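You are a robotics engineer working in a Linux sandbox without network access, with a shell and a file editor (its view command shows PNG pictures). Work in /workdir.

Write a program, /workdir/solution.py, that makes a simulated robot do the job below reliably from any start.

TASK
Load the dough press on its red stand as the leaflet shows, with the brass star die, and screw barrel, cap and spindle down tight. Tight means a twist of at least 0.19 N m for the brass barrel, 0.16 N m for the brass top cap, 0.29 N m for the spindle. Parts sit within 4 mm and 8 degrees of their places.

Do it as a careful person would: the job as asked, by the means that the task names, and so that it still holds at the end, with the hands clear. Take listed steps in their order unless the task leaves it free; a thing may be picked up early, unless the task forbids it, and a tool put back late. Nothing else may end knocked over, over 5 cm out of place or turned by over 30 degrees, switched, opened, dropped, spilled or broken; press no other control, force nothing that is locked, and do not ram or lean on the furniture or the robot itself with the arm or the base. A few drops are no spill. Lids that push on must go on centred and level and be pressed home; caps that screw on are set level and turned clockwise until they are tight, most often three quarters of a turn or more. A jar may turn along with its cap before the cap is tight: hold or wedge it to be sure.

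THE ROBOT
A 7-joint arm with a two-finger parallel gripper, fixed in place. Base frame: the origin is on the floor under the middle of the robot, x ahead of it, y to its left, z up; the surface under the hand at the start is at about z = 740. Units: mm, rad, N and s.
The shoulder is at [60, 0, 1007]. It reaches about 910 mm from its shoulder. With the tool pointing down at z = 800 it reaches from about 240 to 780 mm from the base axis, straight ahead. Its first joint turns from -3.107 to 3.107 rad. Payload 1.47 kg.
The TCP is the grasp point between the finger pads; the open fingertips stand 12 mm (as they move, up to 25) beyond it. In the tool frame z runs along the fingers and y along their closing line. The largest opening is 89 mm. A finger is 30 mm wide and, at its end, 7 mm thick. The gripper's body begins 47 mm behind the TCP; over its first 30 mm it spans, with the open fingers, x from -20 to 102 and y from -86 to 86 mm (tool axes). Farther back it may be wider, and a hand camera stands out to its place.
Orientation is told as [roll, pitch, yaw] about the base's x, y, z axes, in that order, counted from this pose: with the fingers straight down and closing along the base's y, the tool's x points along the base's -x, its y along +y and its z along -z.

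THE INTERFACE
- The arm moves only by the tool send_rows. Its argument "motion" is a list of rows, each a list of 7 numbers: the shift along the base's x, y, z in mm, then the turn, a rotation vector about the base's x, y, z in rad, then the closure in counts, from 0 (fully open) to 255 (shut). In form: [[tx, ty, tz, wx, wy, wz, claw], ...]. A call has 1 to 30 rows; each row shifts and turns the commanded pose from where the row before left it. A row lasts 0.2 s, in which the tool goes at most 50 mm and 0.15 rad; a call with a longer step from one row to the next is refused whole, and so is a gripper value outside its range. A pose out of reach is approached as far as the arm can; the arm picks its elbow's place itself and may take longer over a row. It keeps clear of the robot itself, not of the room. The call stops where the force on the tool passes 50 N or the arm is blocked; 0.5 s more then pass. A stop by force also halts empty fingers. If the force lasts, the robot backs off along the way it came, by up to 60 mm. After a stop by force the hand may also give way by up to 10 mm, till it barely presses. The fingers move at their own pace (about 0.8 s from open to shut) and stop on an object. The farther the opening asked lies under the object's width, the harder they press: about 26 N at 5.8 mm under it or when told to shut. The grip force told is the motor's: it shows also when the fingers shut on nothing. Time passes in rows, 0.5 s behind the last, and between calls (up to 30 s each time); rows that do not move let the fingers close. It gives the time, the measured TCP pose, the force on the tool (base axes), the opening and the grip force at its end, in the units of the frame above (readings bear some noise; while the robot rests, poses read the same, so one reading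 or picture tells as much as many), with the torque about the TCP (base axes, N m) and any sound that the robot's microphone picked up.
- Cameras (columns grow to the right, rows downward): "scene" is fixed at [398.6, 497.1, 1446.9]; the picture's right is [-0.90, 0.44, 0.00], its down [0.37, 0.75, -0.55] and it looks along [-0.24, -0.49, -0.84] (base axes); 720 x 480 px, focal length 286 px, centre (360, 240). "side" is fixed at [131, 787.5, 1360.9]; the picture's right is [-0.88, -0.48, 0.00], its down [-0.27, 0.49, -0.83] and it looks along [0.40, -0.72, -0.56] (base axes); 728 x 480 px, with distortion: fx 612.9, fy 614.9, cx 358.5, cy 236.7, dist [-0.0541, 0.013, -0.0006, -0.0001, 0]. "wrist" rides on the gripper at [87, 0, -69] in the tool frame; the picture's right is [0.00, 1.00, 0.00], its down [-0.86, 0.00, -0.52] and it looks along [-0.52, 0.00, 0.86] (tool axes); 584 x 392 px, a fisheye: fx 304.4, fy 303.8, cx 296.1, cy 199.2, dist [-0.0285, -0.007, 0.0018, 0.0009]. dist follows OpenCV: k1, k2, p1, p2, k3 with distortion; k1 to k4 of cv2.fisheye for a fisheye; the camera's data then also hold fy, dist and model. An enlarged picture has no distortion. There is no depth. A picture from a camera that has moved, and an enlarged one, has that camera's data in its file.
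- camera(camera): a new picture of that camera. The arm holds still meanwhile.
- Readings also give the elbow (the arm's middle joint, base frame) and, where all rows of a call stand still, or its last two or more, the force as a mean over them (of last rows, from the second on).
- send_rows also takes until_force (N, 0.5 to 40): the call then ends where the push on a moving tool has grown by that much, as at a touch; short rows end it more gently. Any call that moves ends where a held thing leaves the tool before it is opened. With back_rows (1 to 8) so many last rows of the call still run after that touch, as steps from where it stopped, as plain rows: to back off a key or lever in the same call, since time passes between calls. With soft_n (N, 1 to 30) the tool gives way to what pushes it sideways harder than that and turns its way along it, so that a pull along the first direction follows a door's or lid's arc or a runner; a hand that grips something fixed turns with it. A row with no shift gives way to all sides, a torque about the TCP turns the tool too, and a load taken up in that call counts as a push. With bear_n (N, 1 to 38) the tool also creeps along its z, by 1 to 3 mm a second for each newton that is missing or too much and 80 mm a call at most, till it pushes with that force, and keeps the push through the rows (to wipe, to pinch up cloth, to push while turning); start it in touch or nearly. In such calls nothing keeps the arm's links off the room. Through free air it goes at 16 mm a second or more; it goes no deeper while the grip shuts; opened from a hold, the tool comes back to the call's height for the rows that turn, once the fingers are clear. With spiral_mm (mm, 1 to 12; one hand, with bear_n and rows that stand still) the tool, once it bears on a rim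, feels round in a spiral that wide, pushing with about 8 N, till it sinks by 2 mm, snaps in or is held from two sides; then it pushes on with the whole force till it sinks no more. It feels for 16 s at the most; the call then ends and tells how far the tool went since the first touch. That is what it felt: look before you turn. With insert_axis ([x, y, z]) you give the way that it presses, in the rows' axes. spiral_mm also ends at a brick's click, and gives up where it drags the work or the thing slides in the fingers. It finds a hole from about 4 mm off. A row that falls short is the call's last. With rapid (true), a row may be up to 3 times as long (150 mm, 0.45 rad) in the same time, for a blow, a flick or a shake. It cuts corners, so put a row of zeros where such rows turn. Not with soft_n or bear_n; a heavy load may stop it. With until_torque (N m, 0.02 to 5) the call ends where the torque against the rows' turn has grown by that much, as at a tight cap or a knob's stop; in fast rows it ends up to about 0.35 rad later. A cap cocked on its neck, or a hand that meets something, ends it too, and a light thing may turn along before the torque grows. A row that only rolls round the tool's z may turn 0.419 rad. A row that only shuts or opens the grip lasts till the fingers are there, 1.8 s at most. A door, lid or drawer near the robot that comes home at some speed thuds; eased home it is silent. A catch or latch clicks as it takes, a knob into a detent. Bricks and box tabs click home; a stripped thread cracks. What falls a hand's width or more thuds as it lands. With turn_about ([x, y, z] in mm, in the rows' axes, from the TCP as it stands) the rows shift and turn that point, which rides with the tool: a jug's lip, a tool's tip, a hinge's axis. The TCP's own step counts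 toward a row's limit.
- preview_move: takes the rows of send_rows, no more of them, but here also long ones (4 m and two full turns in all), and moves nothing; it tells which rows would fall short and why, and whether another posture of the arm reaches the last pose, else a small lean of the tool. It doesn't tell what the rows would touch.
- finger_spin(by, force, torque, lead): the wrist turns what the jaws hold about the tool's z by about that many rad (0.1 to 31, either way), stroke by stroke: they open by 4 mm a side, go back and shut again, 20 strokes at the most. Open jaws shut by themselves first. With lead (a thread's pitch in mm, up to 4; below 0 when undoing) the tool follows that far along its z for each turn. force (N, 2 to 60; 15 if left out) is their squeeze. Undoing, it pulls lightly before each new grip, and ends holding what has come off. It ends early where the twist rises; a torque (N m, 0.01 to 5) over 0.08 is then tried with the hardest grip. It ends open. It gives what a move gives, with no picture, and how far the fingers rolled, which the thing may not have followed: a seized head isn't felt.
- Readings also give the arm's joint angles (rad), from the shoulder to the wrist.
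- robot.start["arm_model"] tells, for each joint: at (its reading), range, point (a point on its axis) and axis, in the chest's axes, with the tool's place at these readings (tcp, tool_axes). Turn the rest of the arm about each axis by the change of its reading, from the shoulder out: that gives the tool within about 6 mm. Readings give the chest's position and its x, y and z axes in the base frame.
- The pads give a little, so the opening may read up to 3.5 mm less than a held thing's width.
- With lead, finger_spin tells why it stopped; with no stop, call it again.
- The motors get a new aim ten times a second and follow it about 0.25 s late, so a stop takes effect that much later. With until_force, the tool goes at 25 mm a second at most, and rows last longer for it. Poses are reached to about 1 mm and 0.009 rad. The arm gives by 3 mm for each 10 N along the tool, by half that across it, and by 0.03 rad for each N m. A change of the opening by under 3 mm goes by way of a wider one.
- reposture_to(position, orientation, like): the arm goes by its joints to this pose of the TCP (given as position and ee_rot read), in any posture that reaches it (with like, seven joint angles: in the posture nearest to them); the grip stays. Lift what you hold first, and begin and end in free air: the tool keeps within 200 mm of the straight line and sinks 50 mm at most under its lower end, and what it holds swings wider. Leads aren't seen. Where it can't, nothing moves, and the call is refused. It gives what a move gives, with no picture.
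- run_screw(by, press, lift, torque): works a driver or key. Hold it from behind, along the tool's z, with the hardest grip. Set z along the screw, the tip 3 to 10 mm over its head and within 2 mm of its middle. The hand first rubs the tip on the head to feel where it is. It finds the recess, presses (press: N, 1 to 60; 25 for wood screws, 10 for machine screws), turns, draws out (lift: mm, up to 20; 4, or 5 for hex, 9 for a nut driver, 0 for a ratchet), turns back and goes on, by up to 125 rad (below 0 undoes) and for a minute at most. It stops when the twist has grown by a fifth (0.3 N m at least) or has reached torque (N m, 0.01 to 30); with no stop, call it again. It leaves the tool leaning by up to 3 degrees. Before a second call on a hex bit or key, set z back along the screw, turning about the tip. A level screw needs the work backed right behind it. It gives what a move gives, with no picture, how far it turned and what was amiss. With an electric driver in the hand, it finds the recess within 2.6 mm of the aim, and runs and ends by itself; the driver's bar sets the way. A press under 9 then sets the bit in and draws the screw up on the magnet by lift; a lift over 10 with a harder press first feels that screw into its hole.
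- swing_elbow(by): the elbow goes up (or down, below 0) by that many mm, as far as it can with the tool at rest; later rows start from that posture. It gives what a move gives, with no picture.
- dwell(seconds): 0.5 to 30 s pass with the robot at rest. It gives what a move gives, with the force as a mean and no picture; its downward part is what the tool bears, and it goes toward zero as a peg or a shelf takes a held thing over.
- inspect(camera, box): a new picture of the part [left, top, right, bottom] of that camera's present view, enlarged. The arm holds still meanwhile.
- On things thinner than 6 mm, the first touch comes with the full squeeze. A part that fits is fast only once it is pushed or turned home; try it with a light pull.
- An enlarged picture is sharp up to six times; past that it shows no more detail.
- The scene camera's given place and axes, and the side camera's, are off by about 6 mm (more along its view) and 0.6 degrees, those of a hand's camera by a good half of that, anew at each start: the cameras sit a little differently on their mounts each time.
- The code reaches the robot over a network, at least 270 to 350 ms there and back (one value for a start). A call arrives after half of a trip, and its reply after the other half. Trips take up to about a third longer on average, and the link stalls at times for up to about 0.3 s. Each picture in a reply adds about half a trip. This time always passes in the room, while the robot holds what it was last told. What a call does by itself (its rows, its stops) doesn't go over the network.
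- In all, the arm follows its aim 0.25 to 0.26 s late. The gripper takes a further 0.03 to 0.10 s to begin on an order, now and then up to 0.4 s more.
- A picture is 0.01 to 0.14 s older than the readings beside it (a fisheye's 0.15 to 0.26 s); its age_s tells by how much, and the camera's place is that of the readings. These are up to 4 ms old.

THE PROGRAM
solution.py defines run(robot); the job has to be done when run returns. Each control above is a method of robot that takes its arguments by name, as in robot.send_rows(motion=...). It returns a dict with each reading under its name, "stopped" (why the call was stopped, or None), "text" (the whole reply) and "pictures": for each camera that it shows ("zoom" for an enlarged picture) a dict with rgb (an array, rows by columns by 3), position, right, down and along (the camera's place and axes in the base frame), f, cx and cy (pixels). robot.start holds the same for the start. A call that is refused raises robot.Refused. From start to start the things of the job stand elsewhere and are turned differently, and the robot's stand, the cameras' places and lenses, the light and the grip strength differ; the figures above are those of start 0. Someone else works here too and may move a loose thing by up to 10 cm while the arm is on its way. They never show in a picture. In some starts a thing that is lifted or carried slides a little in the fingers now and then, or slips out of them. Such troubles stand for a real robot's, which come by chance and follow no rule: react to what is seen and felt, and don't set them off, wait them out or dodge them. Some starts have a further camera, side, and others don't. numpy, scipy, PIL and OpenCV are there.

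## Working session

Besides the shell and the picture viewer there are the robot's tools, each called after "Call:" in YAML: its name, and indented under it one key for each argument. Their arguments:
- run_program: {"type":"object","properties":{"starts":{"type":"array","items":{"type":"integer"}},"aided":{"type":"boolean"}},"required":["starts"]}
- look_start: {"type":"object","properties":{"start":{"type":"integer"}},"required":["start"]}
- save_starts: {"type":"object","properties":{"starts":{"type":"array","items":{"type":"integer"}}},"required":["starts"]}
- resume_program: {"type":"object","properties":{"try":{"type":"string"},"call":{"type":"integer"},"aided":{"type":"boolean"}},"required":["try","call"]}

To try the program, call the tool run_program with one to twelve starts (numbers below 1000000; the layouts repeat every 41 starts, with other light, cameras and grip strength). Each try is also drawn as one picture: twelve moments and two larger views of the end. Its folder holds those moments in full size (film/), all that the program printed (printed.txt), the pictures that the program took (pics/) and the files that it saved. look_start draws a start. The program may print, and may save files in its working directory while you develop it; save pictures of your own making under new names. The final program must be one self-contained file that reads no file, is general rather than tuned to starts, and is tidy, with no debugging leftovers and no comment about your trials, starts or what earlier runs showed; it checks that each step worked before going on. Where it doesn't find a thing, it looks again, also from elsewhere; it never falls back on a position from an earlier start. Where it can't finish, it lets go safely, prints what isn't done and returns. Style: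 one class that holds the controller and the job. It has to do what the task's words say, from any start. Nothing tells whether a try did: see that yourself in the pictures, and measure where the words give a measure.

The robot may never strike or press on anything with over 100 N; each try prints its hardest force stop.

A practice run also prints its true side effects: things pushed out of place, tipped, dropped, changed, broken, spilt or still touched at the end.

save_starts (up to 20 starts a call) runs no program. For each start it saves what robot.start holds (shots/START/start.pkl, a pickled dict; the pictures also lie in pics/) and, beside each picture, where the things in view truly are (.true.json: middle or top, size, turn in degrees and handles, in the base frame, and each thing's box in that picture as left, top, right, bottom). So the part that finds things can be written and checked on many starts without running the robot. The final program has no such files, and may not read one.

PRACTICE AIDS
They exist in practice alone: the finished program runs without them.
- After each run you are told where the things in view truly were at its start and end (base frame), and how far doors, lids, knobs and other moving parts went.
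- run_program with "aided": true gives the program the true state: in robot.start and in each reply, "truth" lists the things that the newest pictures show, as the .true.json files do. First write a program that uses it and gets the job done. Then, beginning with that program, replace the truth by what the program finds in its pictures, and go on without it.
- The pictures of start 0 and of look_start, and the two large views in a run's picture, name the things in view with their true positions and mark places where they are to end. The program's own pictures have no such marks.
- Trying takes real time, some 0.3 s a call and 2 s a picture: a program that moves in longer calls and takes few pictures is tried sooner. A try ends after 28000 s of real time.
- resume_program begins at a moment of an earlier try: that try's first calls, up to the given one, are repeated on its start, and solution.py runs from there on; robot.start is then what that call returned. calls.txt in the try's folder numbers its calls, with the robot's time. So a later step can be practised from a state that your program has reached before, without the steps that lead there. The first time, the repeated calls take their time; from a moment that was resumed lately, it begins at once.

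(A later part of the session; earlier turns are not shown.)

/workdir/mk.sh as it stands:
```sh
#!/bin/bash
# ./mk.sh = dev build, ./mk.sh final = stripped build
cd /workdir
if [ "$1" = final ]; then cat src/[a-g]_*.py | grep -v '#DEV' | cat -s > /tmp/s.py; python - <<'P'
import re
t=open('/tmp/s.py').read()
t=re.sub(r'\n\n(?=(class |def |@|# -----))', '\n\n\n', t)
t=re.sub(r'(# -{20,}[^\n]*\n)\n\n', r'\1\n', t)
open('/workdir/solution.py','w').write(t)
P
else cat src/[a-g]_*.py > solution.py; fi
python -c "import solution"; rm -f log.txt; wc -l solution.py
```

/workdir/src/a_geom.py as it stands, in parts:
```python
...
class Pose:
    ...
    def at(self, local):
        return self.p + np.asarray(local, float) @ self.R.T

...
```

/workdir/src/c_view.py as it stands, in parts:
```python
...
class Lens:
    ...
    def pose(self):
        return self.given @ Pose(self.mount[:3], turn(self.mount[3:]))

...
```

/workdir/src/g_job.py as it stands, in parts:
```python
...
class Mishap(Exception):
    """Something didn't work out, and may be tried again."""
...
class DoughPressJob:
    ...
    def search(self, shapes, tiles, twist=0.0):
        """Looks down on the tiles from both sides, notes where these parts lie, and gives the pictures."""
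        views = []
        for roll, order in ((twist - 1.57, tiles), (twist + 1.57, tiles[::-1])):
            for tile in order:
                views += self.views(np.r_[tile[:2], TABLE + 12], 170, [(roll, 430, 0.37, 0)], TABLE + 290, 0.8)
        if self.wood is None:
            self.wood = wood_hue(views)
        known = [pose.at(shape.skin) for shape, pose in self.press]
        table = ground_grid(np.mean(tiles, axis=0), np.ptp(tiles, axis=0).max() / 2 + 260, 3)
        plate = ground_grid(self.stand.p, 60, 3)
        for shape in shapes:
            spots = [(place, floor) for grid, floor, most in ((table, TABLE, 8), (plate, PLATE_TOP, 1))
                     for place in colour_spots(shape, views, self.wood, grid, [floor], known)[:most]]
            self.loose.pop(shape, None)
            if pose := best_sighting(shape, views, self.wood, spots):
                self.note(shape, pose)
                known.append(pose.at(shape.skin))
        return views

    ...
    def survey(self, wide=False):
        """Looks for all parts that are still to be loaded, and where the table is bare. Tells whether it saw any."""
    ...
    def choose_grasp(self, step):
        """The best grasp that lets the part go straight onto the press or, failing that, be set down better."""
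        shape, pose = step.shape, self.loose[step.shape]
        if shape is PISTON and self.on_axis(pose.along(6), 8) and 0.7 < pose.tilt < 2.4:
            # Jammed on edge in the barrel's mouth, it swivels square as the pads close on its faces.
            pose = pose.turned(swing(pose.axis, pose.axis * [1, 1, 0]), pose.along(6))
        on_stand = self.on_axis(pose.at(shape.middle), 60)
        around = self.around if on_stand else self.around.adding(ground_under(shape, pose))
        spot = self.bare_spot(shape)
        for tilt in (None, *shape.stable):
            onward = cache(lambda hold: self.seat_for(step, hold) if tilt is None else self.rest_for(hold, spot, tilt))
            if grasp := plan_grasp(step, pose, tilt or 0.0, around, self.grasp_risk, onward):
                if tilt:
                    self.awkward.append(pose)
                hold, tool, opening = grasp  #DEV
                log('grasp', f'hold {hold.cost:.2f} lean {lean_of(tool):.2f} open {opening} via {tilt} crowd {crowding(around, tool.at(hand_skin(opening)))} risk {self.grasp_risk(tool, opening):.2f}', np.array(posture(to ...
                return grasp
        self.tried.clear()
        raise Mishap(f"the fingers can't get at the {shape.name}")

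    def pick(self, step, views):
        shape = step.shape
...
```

```bash
cd /workdir && cat src/b_shapes.py; cat src/c_view.py
```

```text
# ---------------------------------------------------------------- the parts' shapes

class Turned:
    """A body of revolution: its section, the circles that show as edges and its plain walls.

    A circle that is listed several times counts that much more in a fit.
    """
    CELL = 0.25

    def __init__(self, section, rings, walls, place=None):
        self.rings, self.walls = rings, walls
        self.place = place or upright([0, 0, 0])
        self.section = np.array(section, float)
        self.low = self.section[:, 1].min() - 1
        size = (self.section.max(0) - [0, self.low]) / self.CELL + 8
        solid = np.zeros((int(size[1]), int(size[0])), np.uint8)
        cv2.fillPoly(solid, [np.round((self.section - [0, self.low]) / self.CELL).astype(np.int32)], 1)
        self.solid = cv2.erode(solid, np.ones((5, 5), np.uint8)) > 0

    def holds(self, points):
        q = self.place.local(points)
        row = np.clip((q[..., 2] - self.low) / self.CELL, 0, self.solid.shape[0] - 1).astype(int)
        col = np.clip(np.hypot(q[..., 0], q[..., 1]) / self.CELL, 0, self.solid.shape[1] - 1).astype(int)
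        return self.solid[row, col]

    def edges(self, eye, spacing):
        """Points on the rings and on the walls' outlines as seen from eye, and their tangents."""
        eye = self.place.local(eye)
        points, tangents = [], []
        for radius, height in self.rings:
            a = np.linspace(0, 2 * np.pi, max(int(2 * np.pi * radius / spacing), 8), endpoint=False)
            points.append(np.c_[radius * np.cos(a), radius * np.sin(a), np.full(len(a), height)])
            tangents.append(np.c_[-np.sin(a), np.cos(a), np.zeros(len(a))])
        away = np.hypot(eye[0], eye[1])
        for radius, low, high in self.walls:
            if away > 2 * radius:
                seen = (high - low) * away / norm(eye)
                heights = np.linspace(low, high, int(seen / spacing) + 3)[1:-1]
                for side in (-1, 1):
                    foot = radius * heading(np.arctan2(eye[1], eye[0]) + side * np.arccos(radius / away))
                    points.append(foot + np.outer(heights, UP))
                    tangents.append(np.tile(UP, (len(heights), 1)))
        return self.place.at(np.vstack(points)), np.vstack(tangents) @ self.place.R.T

    def skin(self, spacing):
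        """Points all over the surface."""
        points = []
        for a, b in zip(self.section, np.roll(self.section, -1, 0)):
            for radius, height in np.linspace(a, b, int(norm(b - a) / spacing) + 1, endpoint=False):
                if radius > 0:
                    angles = np.linspace(0, 2 * np.pi, int(2 * np.pi * radius / spacing) + 4, endpoint=False)
                    points += [radius * heading(angle) + UP * height for angle in angles]
        return self.place.at(points)


class Shape:
    """A part, made of bodies of revolution. The last one has the colour, and its middle is the mark.

    stable are the tilts at which the part stays when it is set down, askew those on an edge.
    """
    SIGHT = np.r_[np.arange(1.0, 12.0), np.arange(12.0, 100.0, 2.5)]

    def __init__(self, name, *bodies, colour="gold", stable=(), askew=()):
        self.name, self.bodies, self.colour, self.stable, self.askew = name, bodies, colour, stable, askew
        self.skin = np.vstack([body.skin(4.0) for body in bodies])
        self.height = self.skin[:, 2].max()
        self.radius = np.hypot(self.skin[:, 0], self.skin[:, 1]).max()
        self.middle = UP * self.height / 2
        self.reach = np.linalg.norm(self.skin - self.middle, axis=1).max()
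        self.coloured = bodies[-1].skin(4.0)
        self.mark = (self.coloured.min(0) + self.coloured.max(0)) / 2

    def resting(self, place, floor, axes):
        """The pose with these axes that has its mark over place and its lowest point on floor."""
        foot = place - axes @ self.mark
        return Pose(np.r_[foot[:2], floor - (self.skin @ axes[2]).min()], axes)

    def resting_poses(self, place, floor, tilts):
        """The ways it may lie at this place with these tilts."""
        poses = []
        for tilt in tilts:
            ways = int(np.ceil(2 * np.pi * np.sin(tilt) * self.reach / 7 + 1e-6)) if len(self.bodies) == 1 else 32
            for angle in np.arange(ways) * 2 * np.pi / ways:
                poses.append(self.resting(place, floor, turn(UP * angle) @ turn([0, tilt, 0])))
        return poses

    def outline(self, pose, eye, spacing):
        """The edge points that the part itself doesn't hide from eye, in its own frame."""
        eye = pose.local(eye)
        points, tangents = map(np.vstack, zip(*(body.edges(eye, spacing) for body in self.bodies)))
        sight = points[:, None] + unit(eye - points)[:, None] * self.SIGHT[:, None]
        seen = ~np.any([body.holds(sight).any(1) for body in self.bodies], axis=0)
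        return points[seen], tangents[seen]


class Spindle(Shape):
    @staticmethod
    def in_post(pose):
        return pose.tilt < 0.3 and pose.p[2] < TABLE + 25

    def outline(self, pose, eye, spacing):
        points, tangents = super().outline(pose, eye, spacing)
        seen = points[:, 2] > (42 if self.in_post(pose) else -1)
        return points[seen], tangents[seen]


NECK = Shape("neck", Turned(
    [(19, -8), (25.2, -8), (25.2, 11.3), (24.55, 12), (19.9, 12), (19, 11.1)],
    rings=[(24.55, 12), (19.9, 12)], walls=[]))
DIE = Shape("brass star die", Turned(
    [(0, 0), (18, 0), (18, 4), (23.5, 4), (23.5, 11.4), (22.9, 12), (0, 12)],
    rings=[(23.2, 12), (23.6, 4.3), (18, 0)], walls=[(23.5, 4, 12)]),
    stable=(0, 1.57, np.pi), askew=(0.22, 0.45))
BARREL = Shape("brass barrel", Turned(
    [(25.7, 0), (29.3, 0), (29.3, 21), (25, 25), (25, 94), (22, 94), (22, 18), (25.7, 18)],
    rings=[(24.2, 94), (21.8, 94), (25.3, 82.3), (25.3, 25.2), (29.5, 0.5), (25.7, 0)],
    walls=[(25, 26, 92), (29.6, 0, 20)]),
    stable=(0, 1.63, np.pi), askew=(0.12, 0.25))
DOUGH = Shape("dough roll", Turned(
    [(0, 0), (15.5, 0), (19, 4), (19, 44), (15.5, 48), (0, 48)],
    rings=[(15.4, 48), (18.7, 43.8), (18.8, 4), (15.4, 0)], walls=[(18.9, 4, 44)]),
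    colour="yellow", stable=(0, 1.57), askew=(0.25,))
PISTON = Shape("white piston", Turned(
    [(0, 0), (20.5, 0), (20.5, 12), (8, 12), (8, 26), (0, 26)],
    rings=[(20.1, 12), (20.1, 0.5), (7.7, 25.7)], walls=[(20.4, 0, 12), (8, 12, 26)]),
    colour="white", stable=(0, 1.57, 2.3), askew=(0.22, 0.45, np.pi))
CAP = Shape("brass top cap", Turned(
    [(25.6, 0), (28.8, 0), (28.8, 17), (11, 17), (11, 25), (6.3, 25), (6.3, 12), (25.6, 12)],
    rings=[(28.2, 17), (28.9, 0.5), (11.1, 25.1), (7.3, 25.2), (11.8, 17), (25.7, 0)], walls=[(29.2, 0, 17)]),
    stable=(0, 1.57, np.pi), askew=(0.17, 0.34, 2.72))
POST = Turned([(0, 0), (18, 0), (18, 40), (0, 40)], rings=[], walls=[])
SPINDLE = Spindle("spindle", Turned(
    [(0, 0), (4.8, 0), (5.8, 1.5), (5.8, 74), (9, 74), (9, 92), (0, 92)],
    rings=[(8.5, 91.5), (9.1, 74.1)] + 4 * [(5.6, 1)], walls=[(5.85, 3, 73)]), Turned(
    [(0, -32), (7, -32), (8, -31), (8, 31), (7, 32), (0, 32)],
    rings=[(7.1, -31.5), (7.1, 31.5)], walls=[(7.9, -31, -9), (7.9, 9, 31)],
    place=Pose(UP * 83, turn([np.pi / 2, 0, 0]))),
    colour="dark", stable=(0, 1.53))


# ---------------------------------------------------------------- pictures

MOUNT_SPREAD = np.array([4.0, 4.0, 4.0, 0.007, 0.007, 0.007])


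class Lens:
    """A camera's place and optics. mount is the hand camera's measured offset, kept up to date."""

    def __init__(self, picture, mount=None):
        self.given = Pose(np.array(picture["position"], float),
                          np.array([picture[key] for key in ("right", "down", "along")], float).T)
        self.mount = np.zeros(6) if mount is None else mount
        self.focal = np.array([picture["f"], picture.get("fy", picture["f"])], float)
        self.centre = np.array([picture["cx"], picture["cy"]], float)
        self.model, self.dist = picture.get("model"), picture.get("dist")
        self.size = np.array(picture["rgb"].shape[1::-1])

    @property
    def pose(self):
        return self.given @ Pose(self.mount[:3], turn(self.mount[3:]))

    def pixel(self, local):
        x, y, z = np.moveaxis(local, -1, 0)
        k = self.dist
        if self.model == "fisheye":
            off = np.hypot(x, y) + 1e-9
            t = np.arctan2(off, z)
            scale = t * (1 + k[0] * t ** 2 + k[1] * t ** 4 + k[2] * t ** 6 + k[3] * t ** 8) / off
            scale = np.where(t < 1.3, scale, 1e3 / off)
        else:
            scale = 1 / np.maximum(z, 1e-3)
            if self.model:
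                r2 = np.minimum((x * x + y * y) * scale ** 2, 2.0)
                scale = scale * (1 + k[0] * r2 + k[1] * r2 ** 2)
        return self.centre + self.focal * np.stack([x * scale, y * scale], -1)

    def project(self, points):
        return self.pixel(self.pose.local(points))

    def shows(self, pixels, margin=2):
        return np.all((pixels >= margin) & (pixels <= self.size - 1 - margin), axis=-1)

    def scale(self, point):
        """Pixels to the mm at this point."""
        probe = point + unit(np.cross(point - self.given.p, self.given.R[:, 1]))
        return norm(self.project(probe) - self.project(point))


def sample(image, pixels):
    """The image at these pixels, which come as rows by columns by 2."""
    pixels = np.clip(pixels, -9, 9999).astype(np.float32)
    return cv2.remap(image, pixels[..., 0], pixels[..., 1], cv2.INTER_LINEAR, borderMode=cv2.BORDER_REPLICATE)


def ramp(values, start, end):
    return np.clip((values - start) / (end - start), 0, 1).astype(np.float32)


def grow(image, cells):
    return cv2.dilate(image, cv2.getStructuringElement(cv2.MORPH_ELLIPSE, (2 * cells + 1,) * 2))


def hue_of(tone):
    """How far red exceeds green, and green exceeds blue."""
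    return np.stack([tone[..., 2] / 1.5, tone[..., 1] - tone[..., 2] / 3], -1)


class View(Lens):
    """A picture as a tone of lightness, yellowness and redness, so that a change of colour outweighs a shadow."""
    BINS = 8

    def __init__(self, picture, mount=None, blur=1.2):
        super().__init__(picture, mount)
        self.rgb = picture["rgb"]  #DEV
        smooth = cv2.GaussianBlur(picture["rgb"].astype(np.float32), (0, 0), blur)
        red, green, blue = cv2.split(np.log(smooth + 20))
        self.tone = np.dstack([(red + green + blue) / 3, (red + green) / 2 - blue, 1.5 * (red - green)])

    def edge_maps(self, low, high, step):
        """For each direction, how surely an edge runs that way nearby, in every step-th pixel from low to high."""
        cols, rows = (np.clip(np.arange(a, b), 0, size - 1) for a, b, size in zip(low, high, self.size))
        tone = self.tone[np.ix_(rows, cols)]
        if step > 1:
            tone = cv2.GaussianBlur(tone, (0, 0), 0.4 * step)[::step, ::step]
        gx, gy = (cv2.Sobel(tone, cv2.CV_32F, *order) / 8 for order in ((1, 0), (0, 1)))
        xx, xy, yy = (gx * gx).sum(2), (gx * gy).sum(2), (gy * gy).sum(2)
        strength = np.sqrt(np.hypot(xx - yy, 2 * xy))
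        direction = np.arctan2(2 * xy, xx - yy) / 2
        here, across = np.dstack(np.indices(strength.shape)[::-1]), np.dstack([np.cos(direction), np.sin(direction)])
        crest = (strength >= sample(strength, here + across)) & (strength >= sample(strength, here - across))
        sure = ramp(strength, 0.01, 0.05) * crest
        maps = []
        for k in range(self.BINS):
            own = sure * ramp(np.abs(wrap(2 * direction - 2 * np.pi * k / self.BINS)), 1.12, 0.42)
            maps.append(np.max([own, 0.92 * grow(own, 1), 0.68 * grow(own, 2)], axis=0))
        return maps

    def outline(self, shape, pose, spacing, hidden=None):
        """The shape's edge points in this view: in its own frame, in pixels, and their normals."""
        points, tangents = shape.outline(pose, self.pose.p, spacing)
        keep = self.shows(self.project(pose.at(points)))
        if hidden:
            keep &= ~hidden(pose.at(points), self.pose.p)
        points, tangents = points[keep], tangents[keep]
        pixels = self.project(pose.at(points))
        run = unit(self.project(pose.at(points + 0.2 * tangents)) - pixels)
        return points, pixels, np.c_[run[:, 1], -run[:, 0]]

    def nearest_edges(self, pixels, normals, reach):
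        """How far along each normal the likeliest edge lies, and how sure that edge is."""
        steps = np.arange(-np.ceil(reach) - 1, np.ceil(reach) + 1.1, 0.5)
        line = pixels[:, None] + normals[:, None] * steps[:, None]
        beside = 1.5 * normals[:, None, ::-1] * [1, -1]
        before, on, after = (sample(self.tone, line + side * beside) for side in (-1, 0, 1))
        slope = np.linalg.norm(np.gradient(before + on + after, axis=1), axis=2) * 2 / 3
        drift = np.linalg.norm(after - before, axis=2) / 3
        inner = slope[:, 1:-1]
        crest = (inner >= slope[:, :-2]) & (inner > slope[:, 2:]) & (inner > 1.8 * drift[:, 1:-1])
        merit = crest * inner / (inner + 0.04) * np.exp(-(steps[1:-1] / reach) ** 2)
        rows, best = np.arange(len(pixels)), merit.argmax(1) + 1
        left, top, right = (slope[rows, best + k] for k in (-1, 0, 1))
        offset = steps[best] + 0.25 * np.clip((right - left) / np.maximum(2 * top - left - right, 1e-9), -1, 1)
        sure = np.clip((top - 0.006) / 0.014, 0, 1) * crest[rows, best - 1]
        return offset, sure


@dataclass
class Fit:
    """A measured pose, with the share of its outline that the pictures bear out, and that outline's length."""
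    pose: Pose
    support: float = 0.0
    length: float = 0.0

    @property
    def merit(self):
        return (self.support - 0.25) * np.sqrt(self.length)


def fit_outline(shape, pose, views, reaches=(3, 2, 1.2, 0.8, 0.5), level=False, hidden=None, ties=(), mount=None):
    """Moves the pose till the shape's outline lies on the edges in all views.

    With level, the shape's axis stays as it is. Ties (height on the axis, place, direction, play) keep a
    point of the shape near a place in one direction. With mount, the hand camera's offset is fitted too.
    """
    spread = np.r_[[30.0] * 3, [1e-5 if level else 0.5] * 2, 0.5, MOUNT_SPREAD]
    unknowns = 6 if mount is None else 12
    for reach in reaches:
        rows, misses, weights, limits, agreed, lengths = [], [], [], [], [], []
        centre = pose.at(shape.middle)
        for view in views:
            scale = view.scale(centre)
            points, pixels, normals = view.outline(shape, pose, 1.5, hidden)
            if len(points) < 8:
                return Fit(pose)
            offset, sure = view.nearest_edges(pixels, normals, max(reach * scale, 2.0))
            camera, world = view.pose, pose.at(points)
            local = camera.local(world)
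            pull = np.stack([((view.pixel(local + d) - pixels) * normals).sum(1) for d in np.eye(3) * 0.05], 1) * 20
            push = pull @ camera.R.T
            rows.append(np.c_[push, np.cross(world - centre, push), -pull, -np.cross(local, pull)][:, :unknowns])
            misses.append(offset)
            weights.append(sure)
            limits.append(np.full(len(offset), max(0.4 * reach * scale, 0.7)))
            agreed.append(np.mean(sure * (np.abs(offset) < max(0.5 * scale, 1.4))))
            lengths.append(1.5 * len(points))
        for height, place, direction, play in ties:
            rows.append(np.r_[direction, np.cross(pose.along(height) - centre, direction)][None] / play)
            misses.append([(place - pose.along(height)) @ direction / play])
            weights.append([25.0])
            limits.append([4.0])
        jacobian, miss, weight, limit = np.vstack(rows), *map(np.concatenate, (misses, weights, limits))
        prior = np.zeros(unknowns) if mount is None else np.r_[np.zeros(6), -mount]
        stiffness = np.diag(25 / spread[:unknowns] ** 2)
        change = np.zeros(unknowns)
        for _ in range(4):
            trust = weight / (1 + ((miss - jacobian @ change) / limit) ** 2)
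            weighted = jacobian.T * trust
            change = np.linalg.solve(weighted @ jacobian + stiffness, weighted @ miss + stiffness @ prior)
        rotation = turn(change[3:6])
        pose = Pose(centre + change[:3] + rotation @ (pose.p - centre), rotation @ pose.R)
        if mount is not None:
            mount += change[6:]
    return Fit(pose, float(np.mean(sorted(agreed)[len(views) // 3:])), float(np.mean(lengths)))


def search_outline(shape, guesses, views, span, rises=(0,), keep=3, hidden=None, others=()):
    """Slides each guessed pose sideways by up to span and up by rises; gives the best matching poses.

    The edges of the others, given as (shape, pose), don't count.
    """
    shifts = np.vstack([ground_grid([0, 0], span, 1) + UP * rise for rise in rises])
    centre = np.mean([guess.at(shape.middle) for guess in guesses], axis=0)
    scores = np.zeros((len(guesses), *shifts.shape[:2]), np.float32)
    for view in views:
        scale = view.scale(centre)
        step = max(1, int(round(0.8 * scale)))
        slides = (view.project(centre + shifts) - view.project(centre)) / step
        half = int(np.abs(slides).max()) + 1
        outlines = [view.outline(shape, guess, 3.5, hidden)[1:] for guess in guesses]
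        shown = np.vstack([pixels for pixels, _ in outlines]).astype(int)
        if not len(shown):
            continue
        low = shown.min(0) - (half + 4) * step
        maps = view.edge_maps(low, shown.max(0) + (half + 5) * step, step)
        for other in others:
            for pixel in (view.outline(*other, 1.0)[1] - low) / step:
                for layer in maps:
                    cv2.circle(layer, np.round(pixel).astype(int), 2, 0, -1)
        for score, (pixels, normals) in zip(scores, outlines):
            bins = np.round(np.arctan2(normals[:, 1], normals[:, 0]) * view.BINS / np.pi).astype(int) % view.BINS
            votes = np.zeros((2 * half + 1,) * 2, np.float32)
            for (col, row), k in zip(np.round((pixels - low) / step).astype(int), bins):
                votes += maps[k][row - half:row + half + 1, col - half:col + half + 1]
            score += (sample(votes, slides + half) - 0.2 * len(bins)) / np.sqrt(len(bins) + 1)
    scores = scores.reshape(len(guesses), -1)
    return [guesses[k].shifted(shifts.reshape(-1, 3)[scores[k].argmax()]) for k in np.argsort(-scores.max(1))[:keep]]
```

```bash
cd /workdir && cp -r src src_bak_4 && python - <<'P'
p='src/g_job.py'
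t=open(p).read()
old="""        known = [pose.at(shape.skin) for shape, pose in self.press]
        table ="""
new="""        known = [pose.at(shape.skin) for shape, pose in [*self.press, *self.loose.items()] if shape not in shapes]
        table ="""
assert old in t
t=t.replace(old,new)
old="""        self.tried.clear()
        raise Mishap(f"the fingers can't get at the {shape.name}")"""
new="""        self.tried.clear()
        self.survey()
        self.loose.setdefault(shape, pose)
        raise Mishap(f"the fingers can't get at the {shape.name}")"""
assert old in t
t=t.replace(old,new)
open(p,'w').write(t)
P
cat src/a_geom.py src/e_hand.py src/f_plan.py; ./mk.sh; python -c "print([(s,s%41) for s in (617,623,629,635,641,645)])"
```

```text
"""Loads the dough press: die, barrel, dough, piston, cap and spindle, in the leaflet's order.

Parts are found by colour in the hand camera's pictures and then measured by fitting their
outlines to the edges in close views. Units are mm, rad, N and N m, in the base frame.
"""
from dataclasses import dataclass, replace
from functools import cache
from heapq import heappop, heappush
from itertools import count, product

import cv2
import numpy as np
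from scipy import ndimage
from scipy.optimize import least_squares
from scipy.spatial.transform import Rotation

UP = np.array([0.0, 0.0, 1.0])
TOOL_DOWN = np.diag([-1.0, 1.0, -1.0])
TABLE = 740.0
YAWS = np.radians(np.arange(0, 360, 15))


# ---------------------------------------------------------------- geometry

def norm(v):
    return float(np.linalg.norm(v))


def unit(v):
    v = np.asarray(v, float)
    return v / np.maximum(np.linalg.norm(v, axis=-1, keepdims=True), 1e-9)


def wrap(angle):
    return (angle + np.pi) % (2 * np.pi) - np.pi


def turn(vector):
    return Rotation.from_rotvec(vector).as_matrix()


def turn_vector(matrix):
    return Rotation.from_matrix(matrix).as_rotvec()


def heading(angle):
    return np.array([np.cos(angle), np.sin(angle), 0.0])


def angle_between(a, b):
    return float(np.arctan2(norm(np.cross(a, b)), np.dot(a, b)))


def swing(a, b):
    """The shortest turn that takes direction a to direction b, as a rotation vector."""
    axis = np.cross(a, b)
    if norm(axis) < 1e-9:
        axis = np.cross(a, [0.6, 0.8, 0.0])
    return unit(axis) * angle_between(a, b)


def ground_grid(centre, half, cell):
    steps = np.arange(-half, half + 1e-6, cell)
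    return np.dstack([*np.meshgrid(centre[0] + steps, centre[1] + steps, indexing="ij"), np.zeros((len(steps),) * 2)])


def tool_axes(yaw, back=UP):
    """The tool's axes at this yaw, with its back leaning towards the given direction."""
    return turn(swing(UP, unit(back))) @ turn(UP * yaw) @ TOOL_DOWN


def yaw_and_lean(axes):
    lean = swing(UP, -axes[:, 2])
    level = turn(-lean) @ axes @ TOOL_DOWN
    return float(np.arctan2(level[1, 0], level[0, 0])), lean


@dataclass
class Pose:
    """A place and a set of axes. A part's place is the middle of its foot, its z its own axis."""
    p: np.ndarray
    R: np.ndarray

    @property
    def axis(self):
        return self.R[:, 2]

    @property
    def tilt(self):
        return angle_between(self.axis, UP)

    def at(self, local):
        return self.p + np.asarray(local, float) @ self.R.T

    def along(self, height):
        return self.p + self.axis * height

    def local(self, points):
        return (np.asarray(points, float) - self.p) @ self.R

    def shifted(self, shift):
        return Pose(self.p + shift, self.R)

    def turned(self, vector, about):
        rotation = turn(vector)
        return Pose(about + rotation @ (self.p - about), rotation @ self.R)

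    def inverse(self):
        return Pose(-self.p @ self.R, self.R.T)

    def __matmul__(self, other):
        return Pose(self.at(other.p), self.R @ other.R)


def upright(place):
    return Pose(np.array(place, float), np.eye(3))


# ---------------------------------------------------------------- the hand and the arm

FULL_OPENING = 88.7
CAMERA = Pose(np.array([87.0, 0.0, -69.0]), np.array([[0, 1, 0], [-0.8557, 0, -0.5175], [-0.5175, 0, 0.8557]]).T)
SHOULDER = np.array([60.0, 0.0, 1007.0])
UPPER_ARM, FOREARM = 297.7, 351.1


def fingertip(opening):
    """How far the fingertips stand beyond the TCP."""
    return float(np.sqrt(55 ** 2 - (opening / 2 - 9) ** 2)) - 29.6


def hand_boxes(opening):
    """One half of the hand as boxes in the tool's frame, the two of the finger first."""
    pad, tip, link = opening / 2, fingertip(opening), 60 + 0.3 * opening
    return np.array([
        [[-16, pad, tip - 8], [16, pad + 7, tip]],
        [[-16, pad, tip - 40], [16, pad + 14, tip - 8]],
        [[-16, pad, tip - 60], [16, pad + 20, tip - 38]],
        [[-16, pad, -80], [16, (pad + 20 + link) / 2, tip - 48]],
        [[-16, pad, -80], [16, link, tip - 58]],
        [[-22, 0, -70], [29, 52, -47]],
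        [[-38, 0, -150], [38, 52, -66]],
        [[-57, 0, -122], [-30, 18, -78]],
        [[74, 0, -98], [111, 16, -61]],
        [[30, 0, -128], [80, 10, -80]],
        [[-45, 0, -300], [45, 56, -150]]], float)


@cache
def hand_skin(opening):
    """Points all over the hand, closest together on the fingers."""
    points = []
    for k, (low, high) in enumerate(hand_boxes(opening)):
        counts = np.ceil((high - low) / (4 if k < 2 else 11)).astype(int)
        steps = np.indices(counts + 1).reshape(3, -1).T / counts
        points.append(low + (high - low) * steps[(steps % 1 == 0).any(1)])
    points = np.vstack(points)
    return np.vstack([points, points * [1, -1, 1]])


def in_boxes(boxes, local, margin=0.0):
    """Which points lie in one of the boxes or in its mirror image."""
    local = np.stack([local[..., 0], np.abs(local[..., 1]), local[..., 2]], -1)[..., None, :]
    return ((local > boxes[:, 0] - margin) & (local < boxes[:, 1] + margin)).all(-1).any(-1)


def azimuth(point):
    return float(np.arctan2(point[1] - SHOULDER[1], point[0] - SHOULDER[0]))


def wrist_of(tool):
    """With the elbow up: the wrist's place from the shoulder, the forearm's direction and the next link's."""
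    flange = tool.along(-247) - SHOULDER
    forearm = outward = unit(flange * [1, 1, 0])
    for _ in range(3):
        across = unit(forearm - tool.axis * (forearm @ tool.axis))
        across = across if across @ outward > 0 else -across
        wrist = flange - 76 * across
        stretch = norm(wrist)
        dip = np.arccos(np.clip((stretch ** 2 + FOREARM ** 2 - UPPER_ARM ** 2) / (2 * stretch * FOREARM), -1, 1))
        forearm = turn(unit(np.cross(UP, wrist)) * (dip + 0.22)) @ unit(wrist)
    return wrist, forearm, across


def posture(tool):
    """With the elbow up: the arm's stretch, the wrist's bend and the last joint's angle."""
    wrist, forearm, across = wrist_of(tool)
    bend = np.arctan2(forearm @ across, forearm @ tool.axis)
    return norm(wrist), float(bend), float(np.arctan2(-across @ tool.R[:, 1], across @ tool.R[:, 0]))


def arm_underside(tool):
    """Points under the middle of the wrist and of the forearm."""
    wrist, forearm, _ = wrist_of(tool)
    return SHOULDER + wrist - np.outer(np.arange(0, 201, 40), forearm) - 65 * UP


def reachable(tool, spare=8.0):
    stretch, bend, roll = posture(tool)
    return 135 + spare < stretch < UPPER_ARM + FOREARM - spare and bend > 0.15 and -2.75 < roll < 2.55


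def drawn_in(tool):
    """The pose moved level towards the shoulder, as far as it takes for the arm to reach it."""
    for _ in range(3):
        wrist = wrist_of(tool)[0]
        tool = tool.shifted(-unit(wrist * [1, 1, 0]) * max(norm(wrist) + 7 - UPPER_ARM - FOREARM, 0))
    return tool


def rolled_axes(point, roll, lean=0.0):
    """The tool's axes over this point, with the last joint near roll and the back leaning to the robot."""
    bearing = azimuth(point)
    return tool_axes(bearing - np.pi - roll, UP * np.cos(lean) - heading(bearing) * np.sin(lean))


def sweep(start, goal, step, start_roll=None):
    """Poses from start to goal, on an arc round the shoulder and within the last joint's range."""
    ends = []
    for pose, joint in ((start, start_roll), (goal, None)):
        yaw, lean = yaw_and_lean(pose.R)
        bearing, joint = azimuth(pose.p), posture(pose)[2] if joint is None else joint
        roll = joint + wrap(bearing - np.pi - yaw - joint)
        ends.append(np.r_[norm((pose.p - SHOULDER)[:2]), bearing, pose.p[2], roll, turn(-UP * bearing) @ lean])
    change = ends[1] - ends[0]
    length = norm([change[0], change[1] * max(ends[0][0], ends[1][0]), change[2]])
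    angle = abs(change[1] - change[3]) + norm(change[4:]) + abs(change[1]) * max(norm(end[4:]) for end in ends)
    poses = []
    for radius, bearing, height, roll, *lean in np.linspace(*ends, int(max(length / step, angle / 0.14)) + 2):
        axes = turn(turn(UP * bearing) @ lean) @ tool_axes(bearing - np.pi - roll)
        poses.append(Pose(SHOULDER * [1, 1, 0] + radius * heading(bearing) + UP * height, axes))
    return poses


def viewing_pose(target, roll, distance, slant, floor, lean=0.0):
    """A tool pose with the target in the picture, slant off the tool's axis, and the hand above floor."""
    ray = np.array([-np.sin(slant), 0, np.cos(slant)])
    for lean in np.arange(lean, 1.0, 0.1):
        axes = rolled_axes(target, roll, lean)
        tool = Pose(target - axes @ (CAMERA.p + distance * ray), axes)
        rise = max(0.0, floor - tool.at(hand_skin(FULL_OPENING))[:, 2].min())
        tool = tool.shifted(axes @ ray * rise / (axes @ ray)[2])
        if reachable(tool, 20):
            return tool
    return None


# ---------------------------------------------------------------- planning

@dataclass(frozen=True)
class Step:
    """One picture of the leaflet. Heights are those of the part's foot over the stand's plate.

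    grips are (height of the pads' middle on the part, reach of the fingertips past it, width there);
    by_faces is such a grip on the part's flat faces, for when it lies;
    by_bars are (body, grip) on round bars, which can be taken from any side, for when it has fallen awkwardly.
    The part is set on at seat, or let go up to fall above that. It ends at home, screwed with at least torque.
    """
    shape: Shape
    grips: tuple
    seat: float
    home: float
    fall: float = 0.0
    torque: float = 0.0
    by_faces: tuple = ()
    by_bars: tuple = ()


STEPS = (
    Step(DIE, ((8.6, 3.4, 47), (7.3, 2, 47)), seat=8, home=8),
    Step(BARREL, ((72, 16, 50), (50, 11, 50)), seat=11.2, home=1.5, torque=0.19),
    Step(DOUGH, ((34, 8, 38), (24, 8, 38)), seat=19.5, home=19.5, fall=62, by_faces=(24, 8, 48)),
    Step(PISTON, ((20, 6.5, 16), (7, 4.5, 41)), seat=67.5, home=67.5, fall=19, by_faces=(6, -9.5, 12)),
    Step(CAP, ((9, 6, 57.6), (14.5, 3.5, 57.6)), seat=92.5, home=83.5, torque=0.16),
    Step(SPINDLE, ((83, 10, 64), (83, 5, 64), (50, 4, 11.6)), seat=105.7, home=93.5, torque=0.29,
         by_bars=((0, (50, 4, 11.6)), (1, (26, 4, 16)))))
LEAN_LIMIT = 1.1
SIDE_ROOM = 545.0
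PITCH = 3.0
FIRM_TWIST = 0.41


class Terrain:
    """The height of what stands on the table, as a map made from points on the things."""
    CELL, HALF = 2.0, 320

    def __init__(self, centre, heights=None):
        self.centre = centre[:2]
        self.grown = {0: np.full((2 * self.HALF + 1,) * 2, TABLE, np.float32) if heights is None else heights}

    def adding(self, *clouds):
        heights = self.grown[0].copy()
        for points in clouds:
            np.maximum.at(heights, self.cells(points), points[:, 2])
        return Terrain(self.centre, cv2.morphologyEx(heights, cv2.MORPH_CLOSE, np.ones((3, 3), np.uint8)))

    def cells(self, points):
        index = np.clip((points[..., :2] - self.centre) / self.CELL + self.HALF + 0.5, 0, 2 * self.HALF).astype(int)
        return index[..., 0], index[..., 1]

    def height(self, points, margin=0):
        """The greatest height within margin of each point."""
        if margin not in self.grown:
            self.grown[margin] = grow(self.grown[0], int(margin / self.CELL))
        return self.grown[margin][self.cells(points)]

    def gap(self, points, margin=0):
        """How far the points could sink together."""
        return float((points[:, 2] - self.height(points, margin)).min())

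    def hides(self, points, eye):
        sight = points[:, None] + unit(eye - points)[:, None] * np.arange(5.0, 150.0, 3.0)[:, None]
        return (sight[..., 2] < self.height(sight) - 2).any(1)


def slab(half_x, half_y, height):
    grid = ground_grid([0, 0], max(half_x, half_y), 2).reshape(-1, 3)
    return grid[(np.abs(grid[:, 0]) <= half_x) & (np.abs(grid[:, 1]) <= half_y)] + UP * height


STAND_SKIN = np.vstack([slab(*PLATE, 0), slab(54, 60, -54), NECK.skin])


def leaflet_slope(foot):
    """The space that is left to the leaflets, which lean back behind the work, in the stand's frame."""
    x, y = np.mgrid[0:300:3.0, -700:700:3.0].reshape(2, -1)
    return np.c_[foot + x, y, np.minimum(1.43 * x, 265) + TABLE - PLATE_TOP]


def ground_under(shape, pose):
    """What the part rests on: a level patch or, if it stands askew, the slope up to the edge that tips it."""
    points = ground_grid(pose.at(shape.middle), shape.reach + 25, 2).reshape(-1, 3)
    points[:, 2] = lowest = pose.at(shape.skin)[:, 2].min()
    if pose.tilt < 0.7:
        points[:, 2] += np.clip((pose.p - points) @ pose.axis / pose.axis[2], 0, 14)
    return points[points[:, 2] >= lowest] - UP


@dataclass(eq=False)
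class Hold:
    """A way to hold a part: its pose in the tool's frame, where it is pinched, its width there and a cost."""
    shape: Shape
    held: Pose
    height: float
    width: float
    cost: float = 0.0

    @property
    def pitch(self):
        return angle_between(self.held.axis, -UP)

    @property
    def standoff(self):
        """How far the tool must draw back for its fingertips to be well clear of the part."""
        return fingertip(self.width) - self.held.at(self.shape.skin)[:, 2].min() + 14


@cache
def holds_of(step):
    """All ways to hold the part: down its axis, pitched about the pads' closing line, by its faces and its bars."""
    shape, holds = step.shape, []

    def add(axes, offset, height, depth, width, cost, body=0):
        place = shape.bodies[body].place
        held = (place @ Pose(UP * height - axes @ [offset, 0, fingertip(width) - depth], axes)).inverse()
        if not in_boxes(hand_boxes(width + 1), held.at(shape.skin)).any():
            holds.append(Hold(shape, held, place.along(height)[2], width, cost + 0.003 * offset ** 2))

    for rank, grip in enumerate(step.grips):
        add(TOOL_DOWN, 0, *grip, 0.6 * rank)
        for pitch, side, offset in product(np.radians([10, 20, *range(30, 181, 15)]), (1, -1), (0, 8, -8, 13, -13)):
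            add(turn([0, side * pitch, 0]) @ TOOL_DOWN, offset, *grip, 0.6 * rank)
    for (body, grip), roll in product(step.by_bars, YAWS):
        for pitch, side, offset in product(np.radians(range(45, 136, 15)), (1, -1), (0, 10, -10)):
            add(turn(UP * roll) @ turn([0, side * pitch, 0]) @ TOOL_DOWN, offset, *grip, 2.5, body)
    if step.by_faces:
        for side in (1, -1):
            add(turn([0, np.pi / 2, 0]) @ tool_axes(side * np.pi / 2), 0, *step.by_faces, 1.3)
    return holds


def lean_of(tool):
    return float(np.arccos(np.clip(-tool.axis[2], -1, 1)))


def crowding(terrain, points):
    """How near the points come to the things beside them: 0 for plenty of room, infinite for a touch."""
    for margin, cost in ((2, np.inf), (4, 2.5), (8, 1.0), (16, 0.3)):
        if terrain.gap(points, margin) < 0.4:
            return cost
    return 0.0


def arm_gap(terrain, tool):
    return terrain.gap(arm_underside(tool), 56)


def plan_grasp(step, pose, tilt, terrain, risk, leads_on):
    """The best grasp (hold, tool, opening) that the arm reaches, that touches nothing else and leads on, or None.

    tilt is that at which the part is to be let go.
    The queue holds each grasp first at the least that it can cost, and once checked at its full cost.
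    """
    queue, order = [], count()
    for yaw in np.linspace(0, 2 * np.pi, 36 if len(step.shape.bodies) == 1 else 2, endpoint=False):
        part = pose @ Pose(np.zeros(3), turn(UP * yaw))
        for hold in holds_of(step):
            tool = part @ hold.held.inverse()
            if lean_of(tool) < LEAN_LIMIT:
                heappush(queue, (hold.cost + lean_of(tool) + 3 * abs(hold.pitch - tilt), next(order), hold, tool, None))
    while queue:
        cost, _, hold, tool, opening = heappop(queue)
        if opening:
            return hold, tool, opening
        back, shut = tool.shifted(-tool.axis * hold.standoff), tool.at(hand_skin(hold.width))
        if terrain.gap(shut) > 0 and leads_on(hold) and reachable(tool) and reachable(back):
            for opening, narrow in ((max(hold.width + 14, 36), 0.0), (hold.width + 7, 0.5)):
                spread = hand_skin(opening)
                swept = np.vstack([tool.at(spread), shut, back.at(spread)])
                more = narrow + crowding(terrain, swept) + 0.1 * abs(posture(tool)[2]) + risk(tool, opening)
                if np.isfinite(more) and arm_gap(terrain, tool) > 0:
                    heappush(queue, (cost + more, next(order), hold, tool, opening))
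    return None


def free_turn(tool, about, most):
    """How far the arm can turn the tool clockwise round the upright line through about."""
    for angle in np.arange(0.0, most, 0.3):
        if not reachable(tool.turned(-UP * (angle + 0.3), about)):
            return angle
    return most


def plan_release(hold, places, terrain, fall, roll):
    """The best tool pose for letting the part go in one of these poses or up to fall above it, or None."""
    options = []
    for rank, place in places:
        tool = place @ hold.held.inverse()
        if lean_of(tool) > LEAN_LIMIT:
            continue
        hand = np.vstack([tool.at(hand_skin(hold.width)), tool.at(hand_skin(hold.width + 8))])
        rise = max(0.0, (1.5 if fall else 0.2) - terrain.gap(hand))
        tool = tool.shifted(UP * rise)
        way = (tool, tool.shifted(UP * 50), tool.shifted(-tool.axis * hold.standoff))
        if rise <= fall + 2.5 and all(map(reachable, way)) and arm_gap(terrain, tool) > 0:
            crowded = terrain.gap(hand[hand[:, 2] > hand[:, 2].min() + 35] + UP * rise, 16) < 0
            options.append((rank + crowded + 0.3 * abs(posture(tool)[2] - roll), tool))
    return min(options, key=lambda option: option[0], default=(0, None))[1]


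1813 solution.py
[(617, 2), (623, 8), (629, 14), (635, 20), (641, 26), (645, 30)]
```

Call:
run_program:
  starts: [617,623,629,635,641,645]

```text
start 617: the program ran to its end; ended at 1038 s after 426 calls; force stops 0; side effects: none; picture: runs/054_start617/film.png
truly, at the start (base frame, mm): brass star die middle [656.0, 13.0, 746.0], turned 22.0 degrees; dough roll middle [360.0, -264.0, 764.0], turned 154.0 degrees; white piston middle [745.0, -210.0, 753.0], turned -55.0 degrees; brass barrel middle [867.0, -129.0, 792.0], turned -161.0 degrees; brass top cap middle [546.0, -91.0, 752.0], turned -113.0 degrees; spindle middle [581.0, -372.0, 796.0], turned -128.0 degrees
truly, at the end (base frame, mm): brass star die middle [630.0, -177.0, 816.0], turned 7.0 degrees; dough roll middle [631.0, -176.0, 846.0], turned -178.0 degrees; white piston middle [629.0, -177.0, 883.0], turned -77.0 degrees; brass barrel middle [629.0, -177.0, 851.0], turned 136.0 degrees; brass top cap middle [629.0, -177.0, 899.0], turned -119.0 degrees; spindle middle [629.0, -177.0, 942.0], turned -15.0 degrees; press leaflet middle [775.0, -421.0, 873.0], turned -133.0 degrees; die board middle [763.0, -78.0, 745.0], turned -135.0 degrees; spindle board middle [546.0, -344.0, 765.0], turned -128.0 degrees; steel ribbon die middle [758.0, -13.0, 755.0], turned -135.0 degrees
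Trying again: the brass star die isn't where it was.
The press is loaded and screwed tight.

start 623: the program ran to its end; ended at 860 s after 328 calls; force stops 0; side effects: none; picture: runs/054_start623/film.png
truly, at the start (base frame, mm): brass star die middle [416.0, 322.0, 746.0], turned 160.0 degrees; dough roll middle [320.0, 244.0, 764.0], turned -109.0 degrees; white piston middle [666.0, 63.0, 760.0], turned 49.0 degrees; brass barrel middle [589.0, 522.0, 797.0], turned 111.0 degrees; brass top cap middle [487.0, -40.0, 760.0], turned 144.0 degrees; spindle middle [619.0, 141.0, 796.0], turned -92.0 degrees; spindle board middle [574.0, 143.0, 765.0], turned -92.0 degrees; steel saucer middle [473.0, -43.0, 746.0], turned 80.0 degrees; die board middle [514.0, 489.0, 745.0], turned -101.0 degrees; steel ribbon die middle [473.0, 540.0, 755.0], turned -101.0 degrees
truly, at the end (base frame, mm): brass star die middle [520.0, 320.0, 816.0], turned 154.0 degrees; dough roll middle [520.0, 321.0, 846.0], turned -114.0 degrees; white piston middle [519.0, 320.0, 883.0], turned 68.0 degrees; brass barrel middle [520.0, 320.0, 851.0], turned 93.0 degrees; brass top cap middle [520.0, 320.0, 899.0], turned -166.0 degrees; spindle middle [520.0, 320.0, 942.0], turned 0.0 degrees; die board middle [514.0, 489.0, 745.0], turned -101.0 degrees; spindle board middle [574.0, 143.0, 765.0], turned -92.0 degrees; steel ribbon die middle [473.0, 540.0, 755.0], turned -101.0 degrees; press leaflet middle [851.0, 301.0, 873.0], turned -90.0 degrees
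The press is loaded and screwed tight.

start 629: the program ran to its end; ended at 1026 s after 424 calls; force stops 0; side effects: none; picture: runs/054_start629/film.png
truly, at the start (base frame, mm): brass star die middle [608.0, 371.0, 753.0], turned -150.0 degrees; dough roll middle [479.0, -142.0, 764.0], turned 169.0 degrees; white piston middle [475.0, 198.0, 753.0], turned 79.0 degrees; brass barrel middle [401.0, 366.0, 787.0], turned 162.0 degrees; brass top cap middle [347.0, 221.0, 752.0], turned 143.0 degrees; spindle middle [652.0, 101.0, 796.0], turned -91.0 degrees; steel saucer middle [565.0, -75.0, 746.0], turned 90.0 degrees; spindle board middle [607.0, 102.0, 765.0], turned -91.0 degrees
truly, at the end (base frame, mm): brass star die middle [569.0, 270.0, 816.0], turned -145.0 degrees; dough roll middle [571.0, 272.0, 846.0], turned -166.0 degrees; white piston middle [570.0, 270.0, 883.0], turned 72.0 degrees; brass barrel middle [570.0, 270.0, 851.0], turned 109.0 degrees; brass top cap middle [570.0, 270.0, 899.0], turned 130.0 degrees; spindle middle [570.0, 270.0, 942.0], turned 26.0 degrees; spindle board middle [607.0, 102.0, 765.0], turned -91.0 degrees; die board middle [657.0, 442.0, 745.0], turned -106.0 degrees; steel ribbon die middle [620.0, 496.0, 755.0], turned -106.0 degrees
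The press is loaded and screwed tight.

start 635: the program ran to its end; ended at 949 s after 393 calls; force stops 0; side effects: none; picture: runs/054_start635/film.png
truly, at the start (base frame, mm): brass star die middle [352.0, 231.0, 746.0], turned -82.0 degrees; dough roll middle [552.0, -218.0, 764.0], turned -20.0 degrees; white piston middle [432.0, 30.0, 753.0], turned -116.0 degrees; brass barrel middle [666.0, 223.0, 787.0], turned 15.0 degrees; brass top cap middle [354.0, 148.0, 752.0], turned -142.0 degrees; spindle middle [623.0, 31.0, 796.0], turned -98.0 degrees; steel ribbon die middle [495.0, 427.0, 755.0], turned -90.0 degrees; die board middle [545.0, 385.0, 745.0], turned -90.0 degrees; orange laddu middle [490.0, 540.0, 763.0], turned -176.0 degrees; cup of fried rings middle [563.0, 540.0, 760.0], turned -35.0 degrees; orange laddu middle [490.0, 613.0, 763.0], turned 137.0 degrees; cup of fried coils middle [636.0, 540.0, 760.0], turned 106.0 degrees; cup of fried rings middle [563.0, 613.0, 760.0], turned -82.0 degrees
truly, at the end (base frame, mm): brass star die middle [521.0, 221.0, 816.0], turned -91.0 degrees; dough roll middle [520.0, 220.0, 846.0], turned 44.0 degrees; white piston middle [520.0, 220.0, 883.0], turned -92.0 degrees; brass barrel middle [520.0, 220.0, 851.0], turned -9.0 degrees; brass top cap middle [520.0, 220.0, 899.0], turned -151.0 degrees; spindle middle [520.0, 220.0, 942.0], turned 29.0 degrees; die board middle [545.0, 385.0, 745.0], turned -90.0 degrees; spindle board middle [579.0, 38.0, 765.0], turned -98.0 degrees; steel ribbon die middle [495.0, 427.0, 755.0], turned -90.0 degrees; press leaflet middle [845.0, 97.0, 873.0], turned -94.0 degrees
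Trying again: the brass star die isn't where it was.
The press is loaded and screwed tight.

start 641: the program ran to its end; ended at 900 s after 351 calls; force stops 0; side effects: none; picture: runs/054_start641/film.png
truly, at the start (base frame, mm): brass star die middle [329.0, 435.0, 756.0], turned 0.0 degrees; dough roll middle [807.0, 357.0, 764.0], turned 17.0 degrees; white piston middle [664.0, 41.0, 753.0], turned -114.0 degrees; brass barrel middle [603.0, 512.0, 787.0], turned -72.0 degrees; brass top cap middle [443.0, 350.0, 752.0], turned 15.0 degrees; spindle middle [668.0, 378.0, 796.0], turned -45.0 degrees
truly, at the end (base frame, mm): brass star die middle [495.0, 453.0, 816.0], turned -18.0 degrees; dough roll middle [494.0, 454.0, 846.0], turned 39.0 degrees; white piston middle [495.0, 452.0, 883.0], turned -69.0 degrees; brass barrel middle [495.0, 453.0, 851.0], turned -69.0 degrees; brass top cap middle [495.0, 453.0, 899.0], turned 1.0 degrees; spindle middle [495.0, 453.0, 942.0], turned -9.0 degrees; die board middle [342.0, 532.0, 745.0], turned -52.0 degrees; spindle board middle [636.0, 346.0, 765.0], turned -45.0 degrees; steel ribbon die middle [276.0, 535.0, 755.0], turned -52.0 degrees; press leaflet middle [762.0, 661.0, 873.0], turned -39.0 degrees
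Trying again: the brass top cap isn't where it was.
The press is loaded and screwed tight.

start 645: the program ran to its end; ended at 919 s after 367 calls; force stops 0; side effects: none; picture: runs/054_start645/film.png
truly, at the start (base frame, mm): brass star die middle [382.0, 407.0, 746.0], turned 88.0 degrees; dough roll middle [582.0, 131.0, 764.0], turned 107.0 degrees; white piston middle [513.0, 286.0, 753.0], turned -123.0 degrees; brass barrel middle [380.0, 663.0, 793.0], turned 103.0 degrees; brass top cap middle [266.0, 392.0, 752.0], turned 120.0 degrees; spindle middle [604.0, 475.0, 796.0], turned -40.0 degrees; steel ribbon die middle [222.0, 588.0, 755.0], turned -27.0 degrees; orange laddu middle [177.0, 728.0, 763.0], turned -131.0 degrees; die board middle [282.0, 613.0, 745.0], turned -27.0 degrees; orange laddu middle [125.0, 780.0, 763.0], turned -178.0 degrees
truly, at the end (base frame, mm): brass star die middle [424.0, 524.0, 816.0], turned 87.0 degrees; dough roll middle [425.0, 525.0, 846.0], turned 142.0 degrees; white piston middle [424.0, 524.0, 883.0], turned -119.0 degrees; brass barrel middle [424.0, 523.0, 851.0], turned 64.0 degrees; brass top cap middle [424.0, 523.0, 899.0], turned 99.0 degrees; spindle middle [424.0, 523.0, 942.0], turned 12.0 degrees; spindle board middle [576.0, 440.0, 765.0], turned -40.0 degrees; die board middle [282.0, 613.0, 745.0], turned -27.0 degrees; steel ribbon die middle [222.0, 588.0, 755.0], turned -27.0 degrees; press leaflet middle [777.0, 582.0, 873.0], turned -35.0 degrees
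The press is loaded and screwed tight.
```

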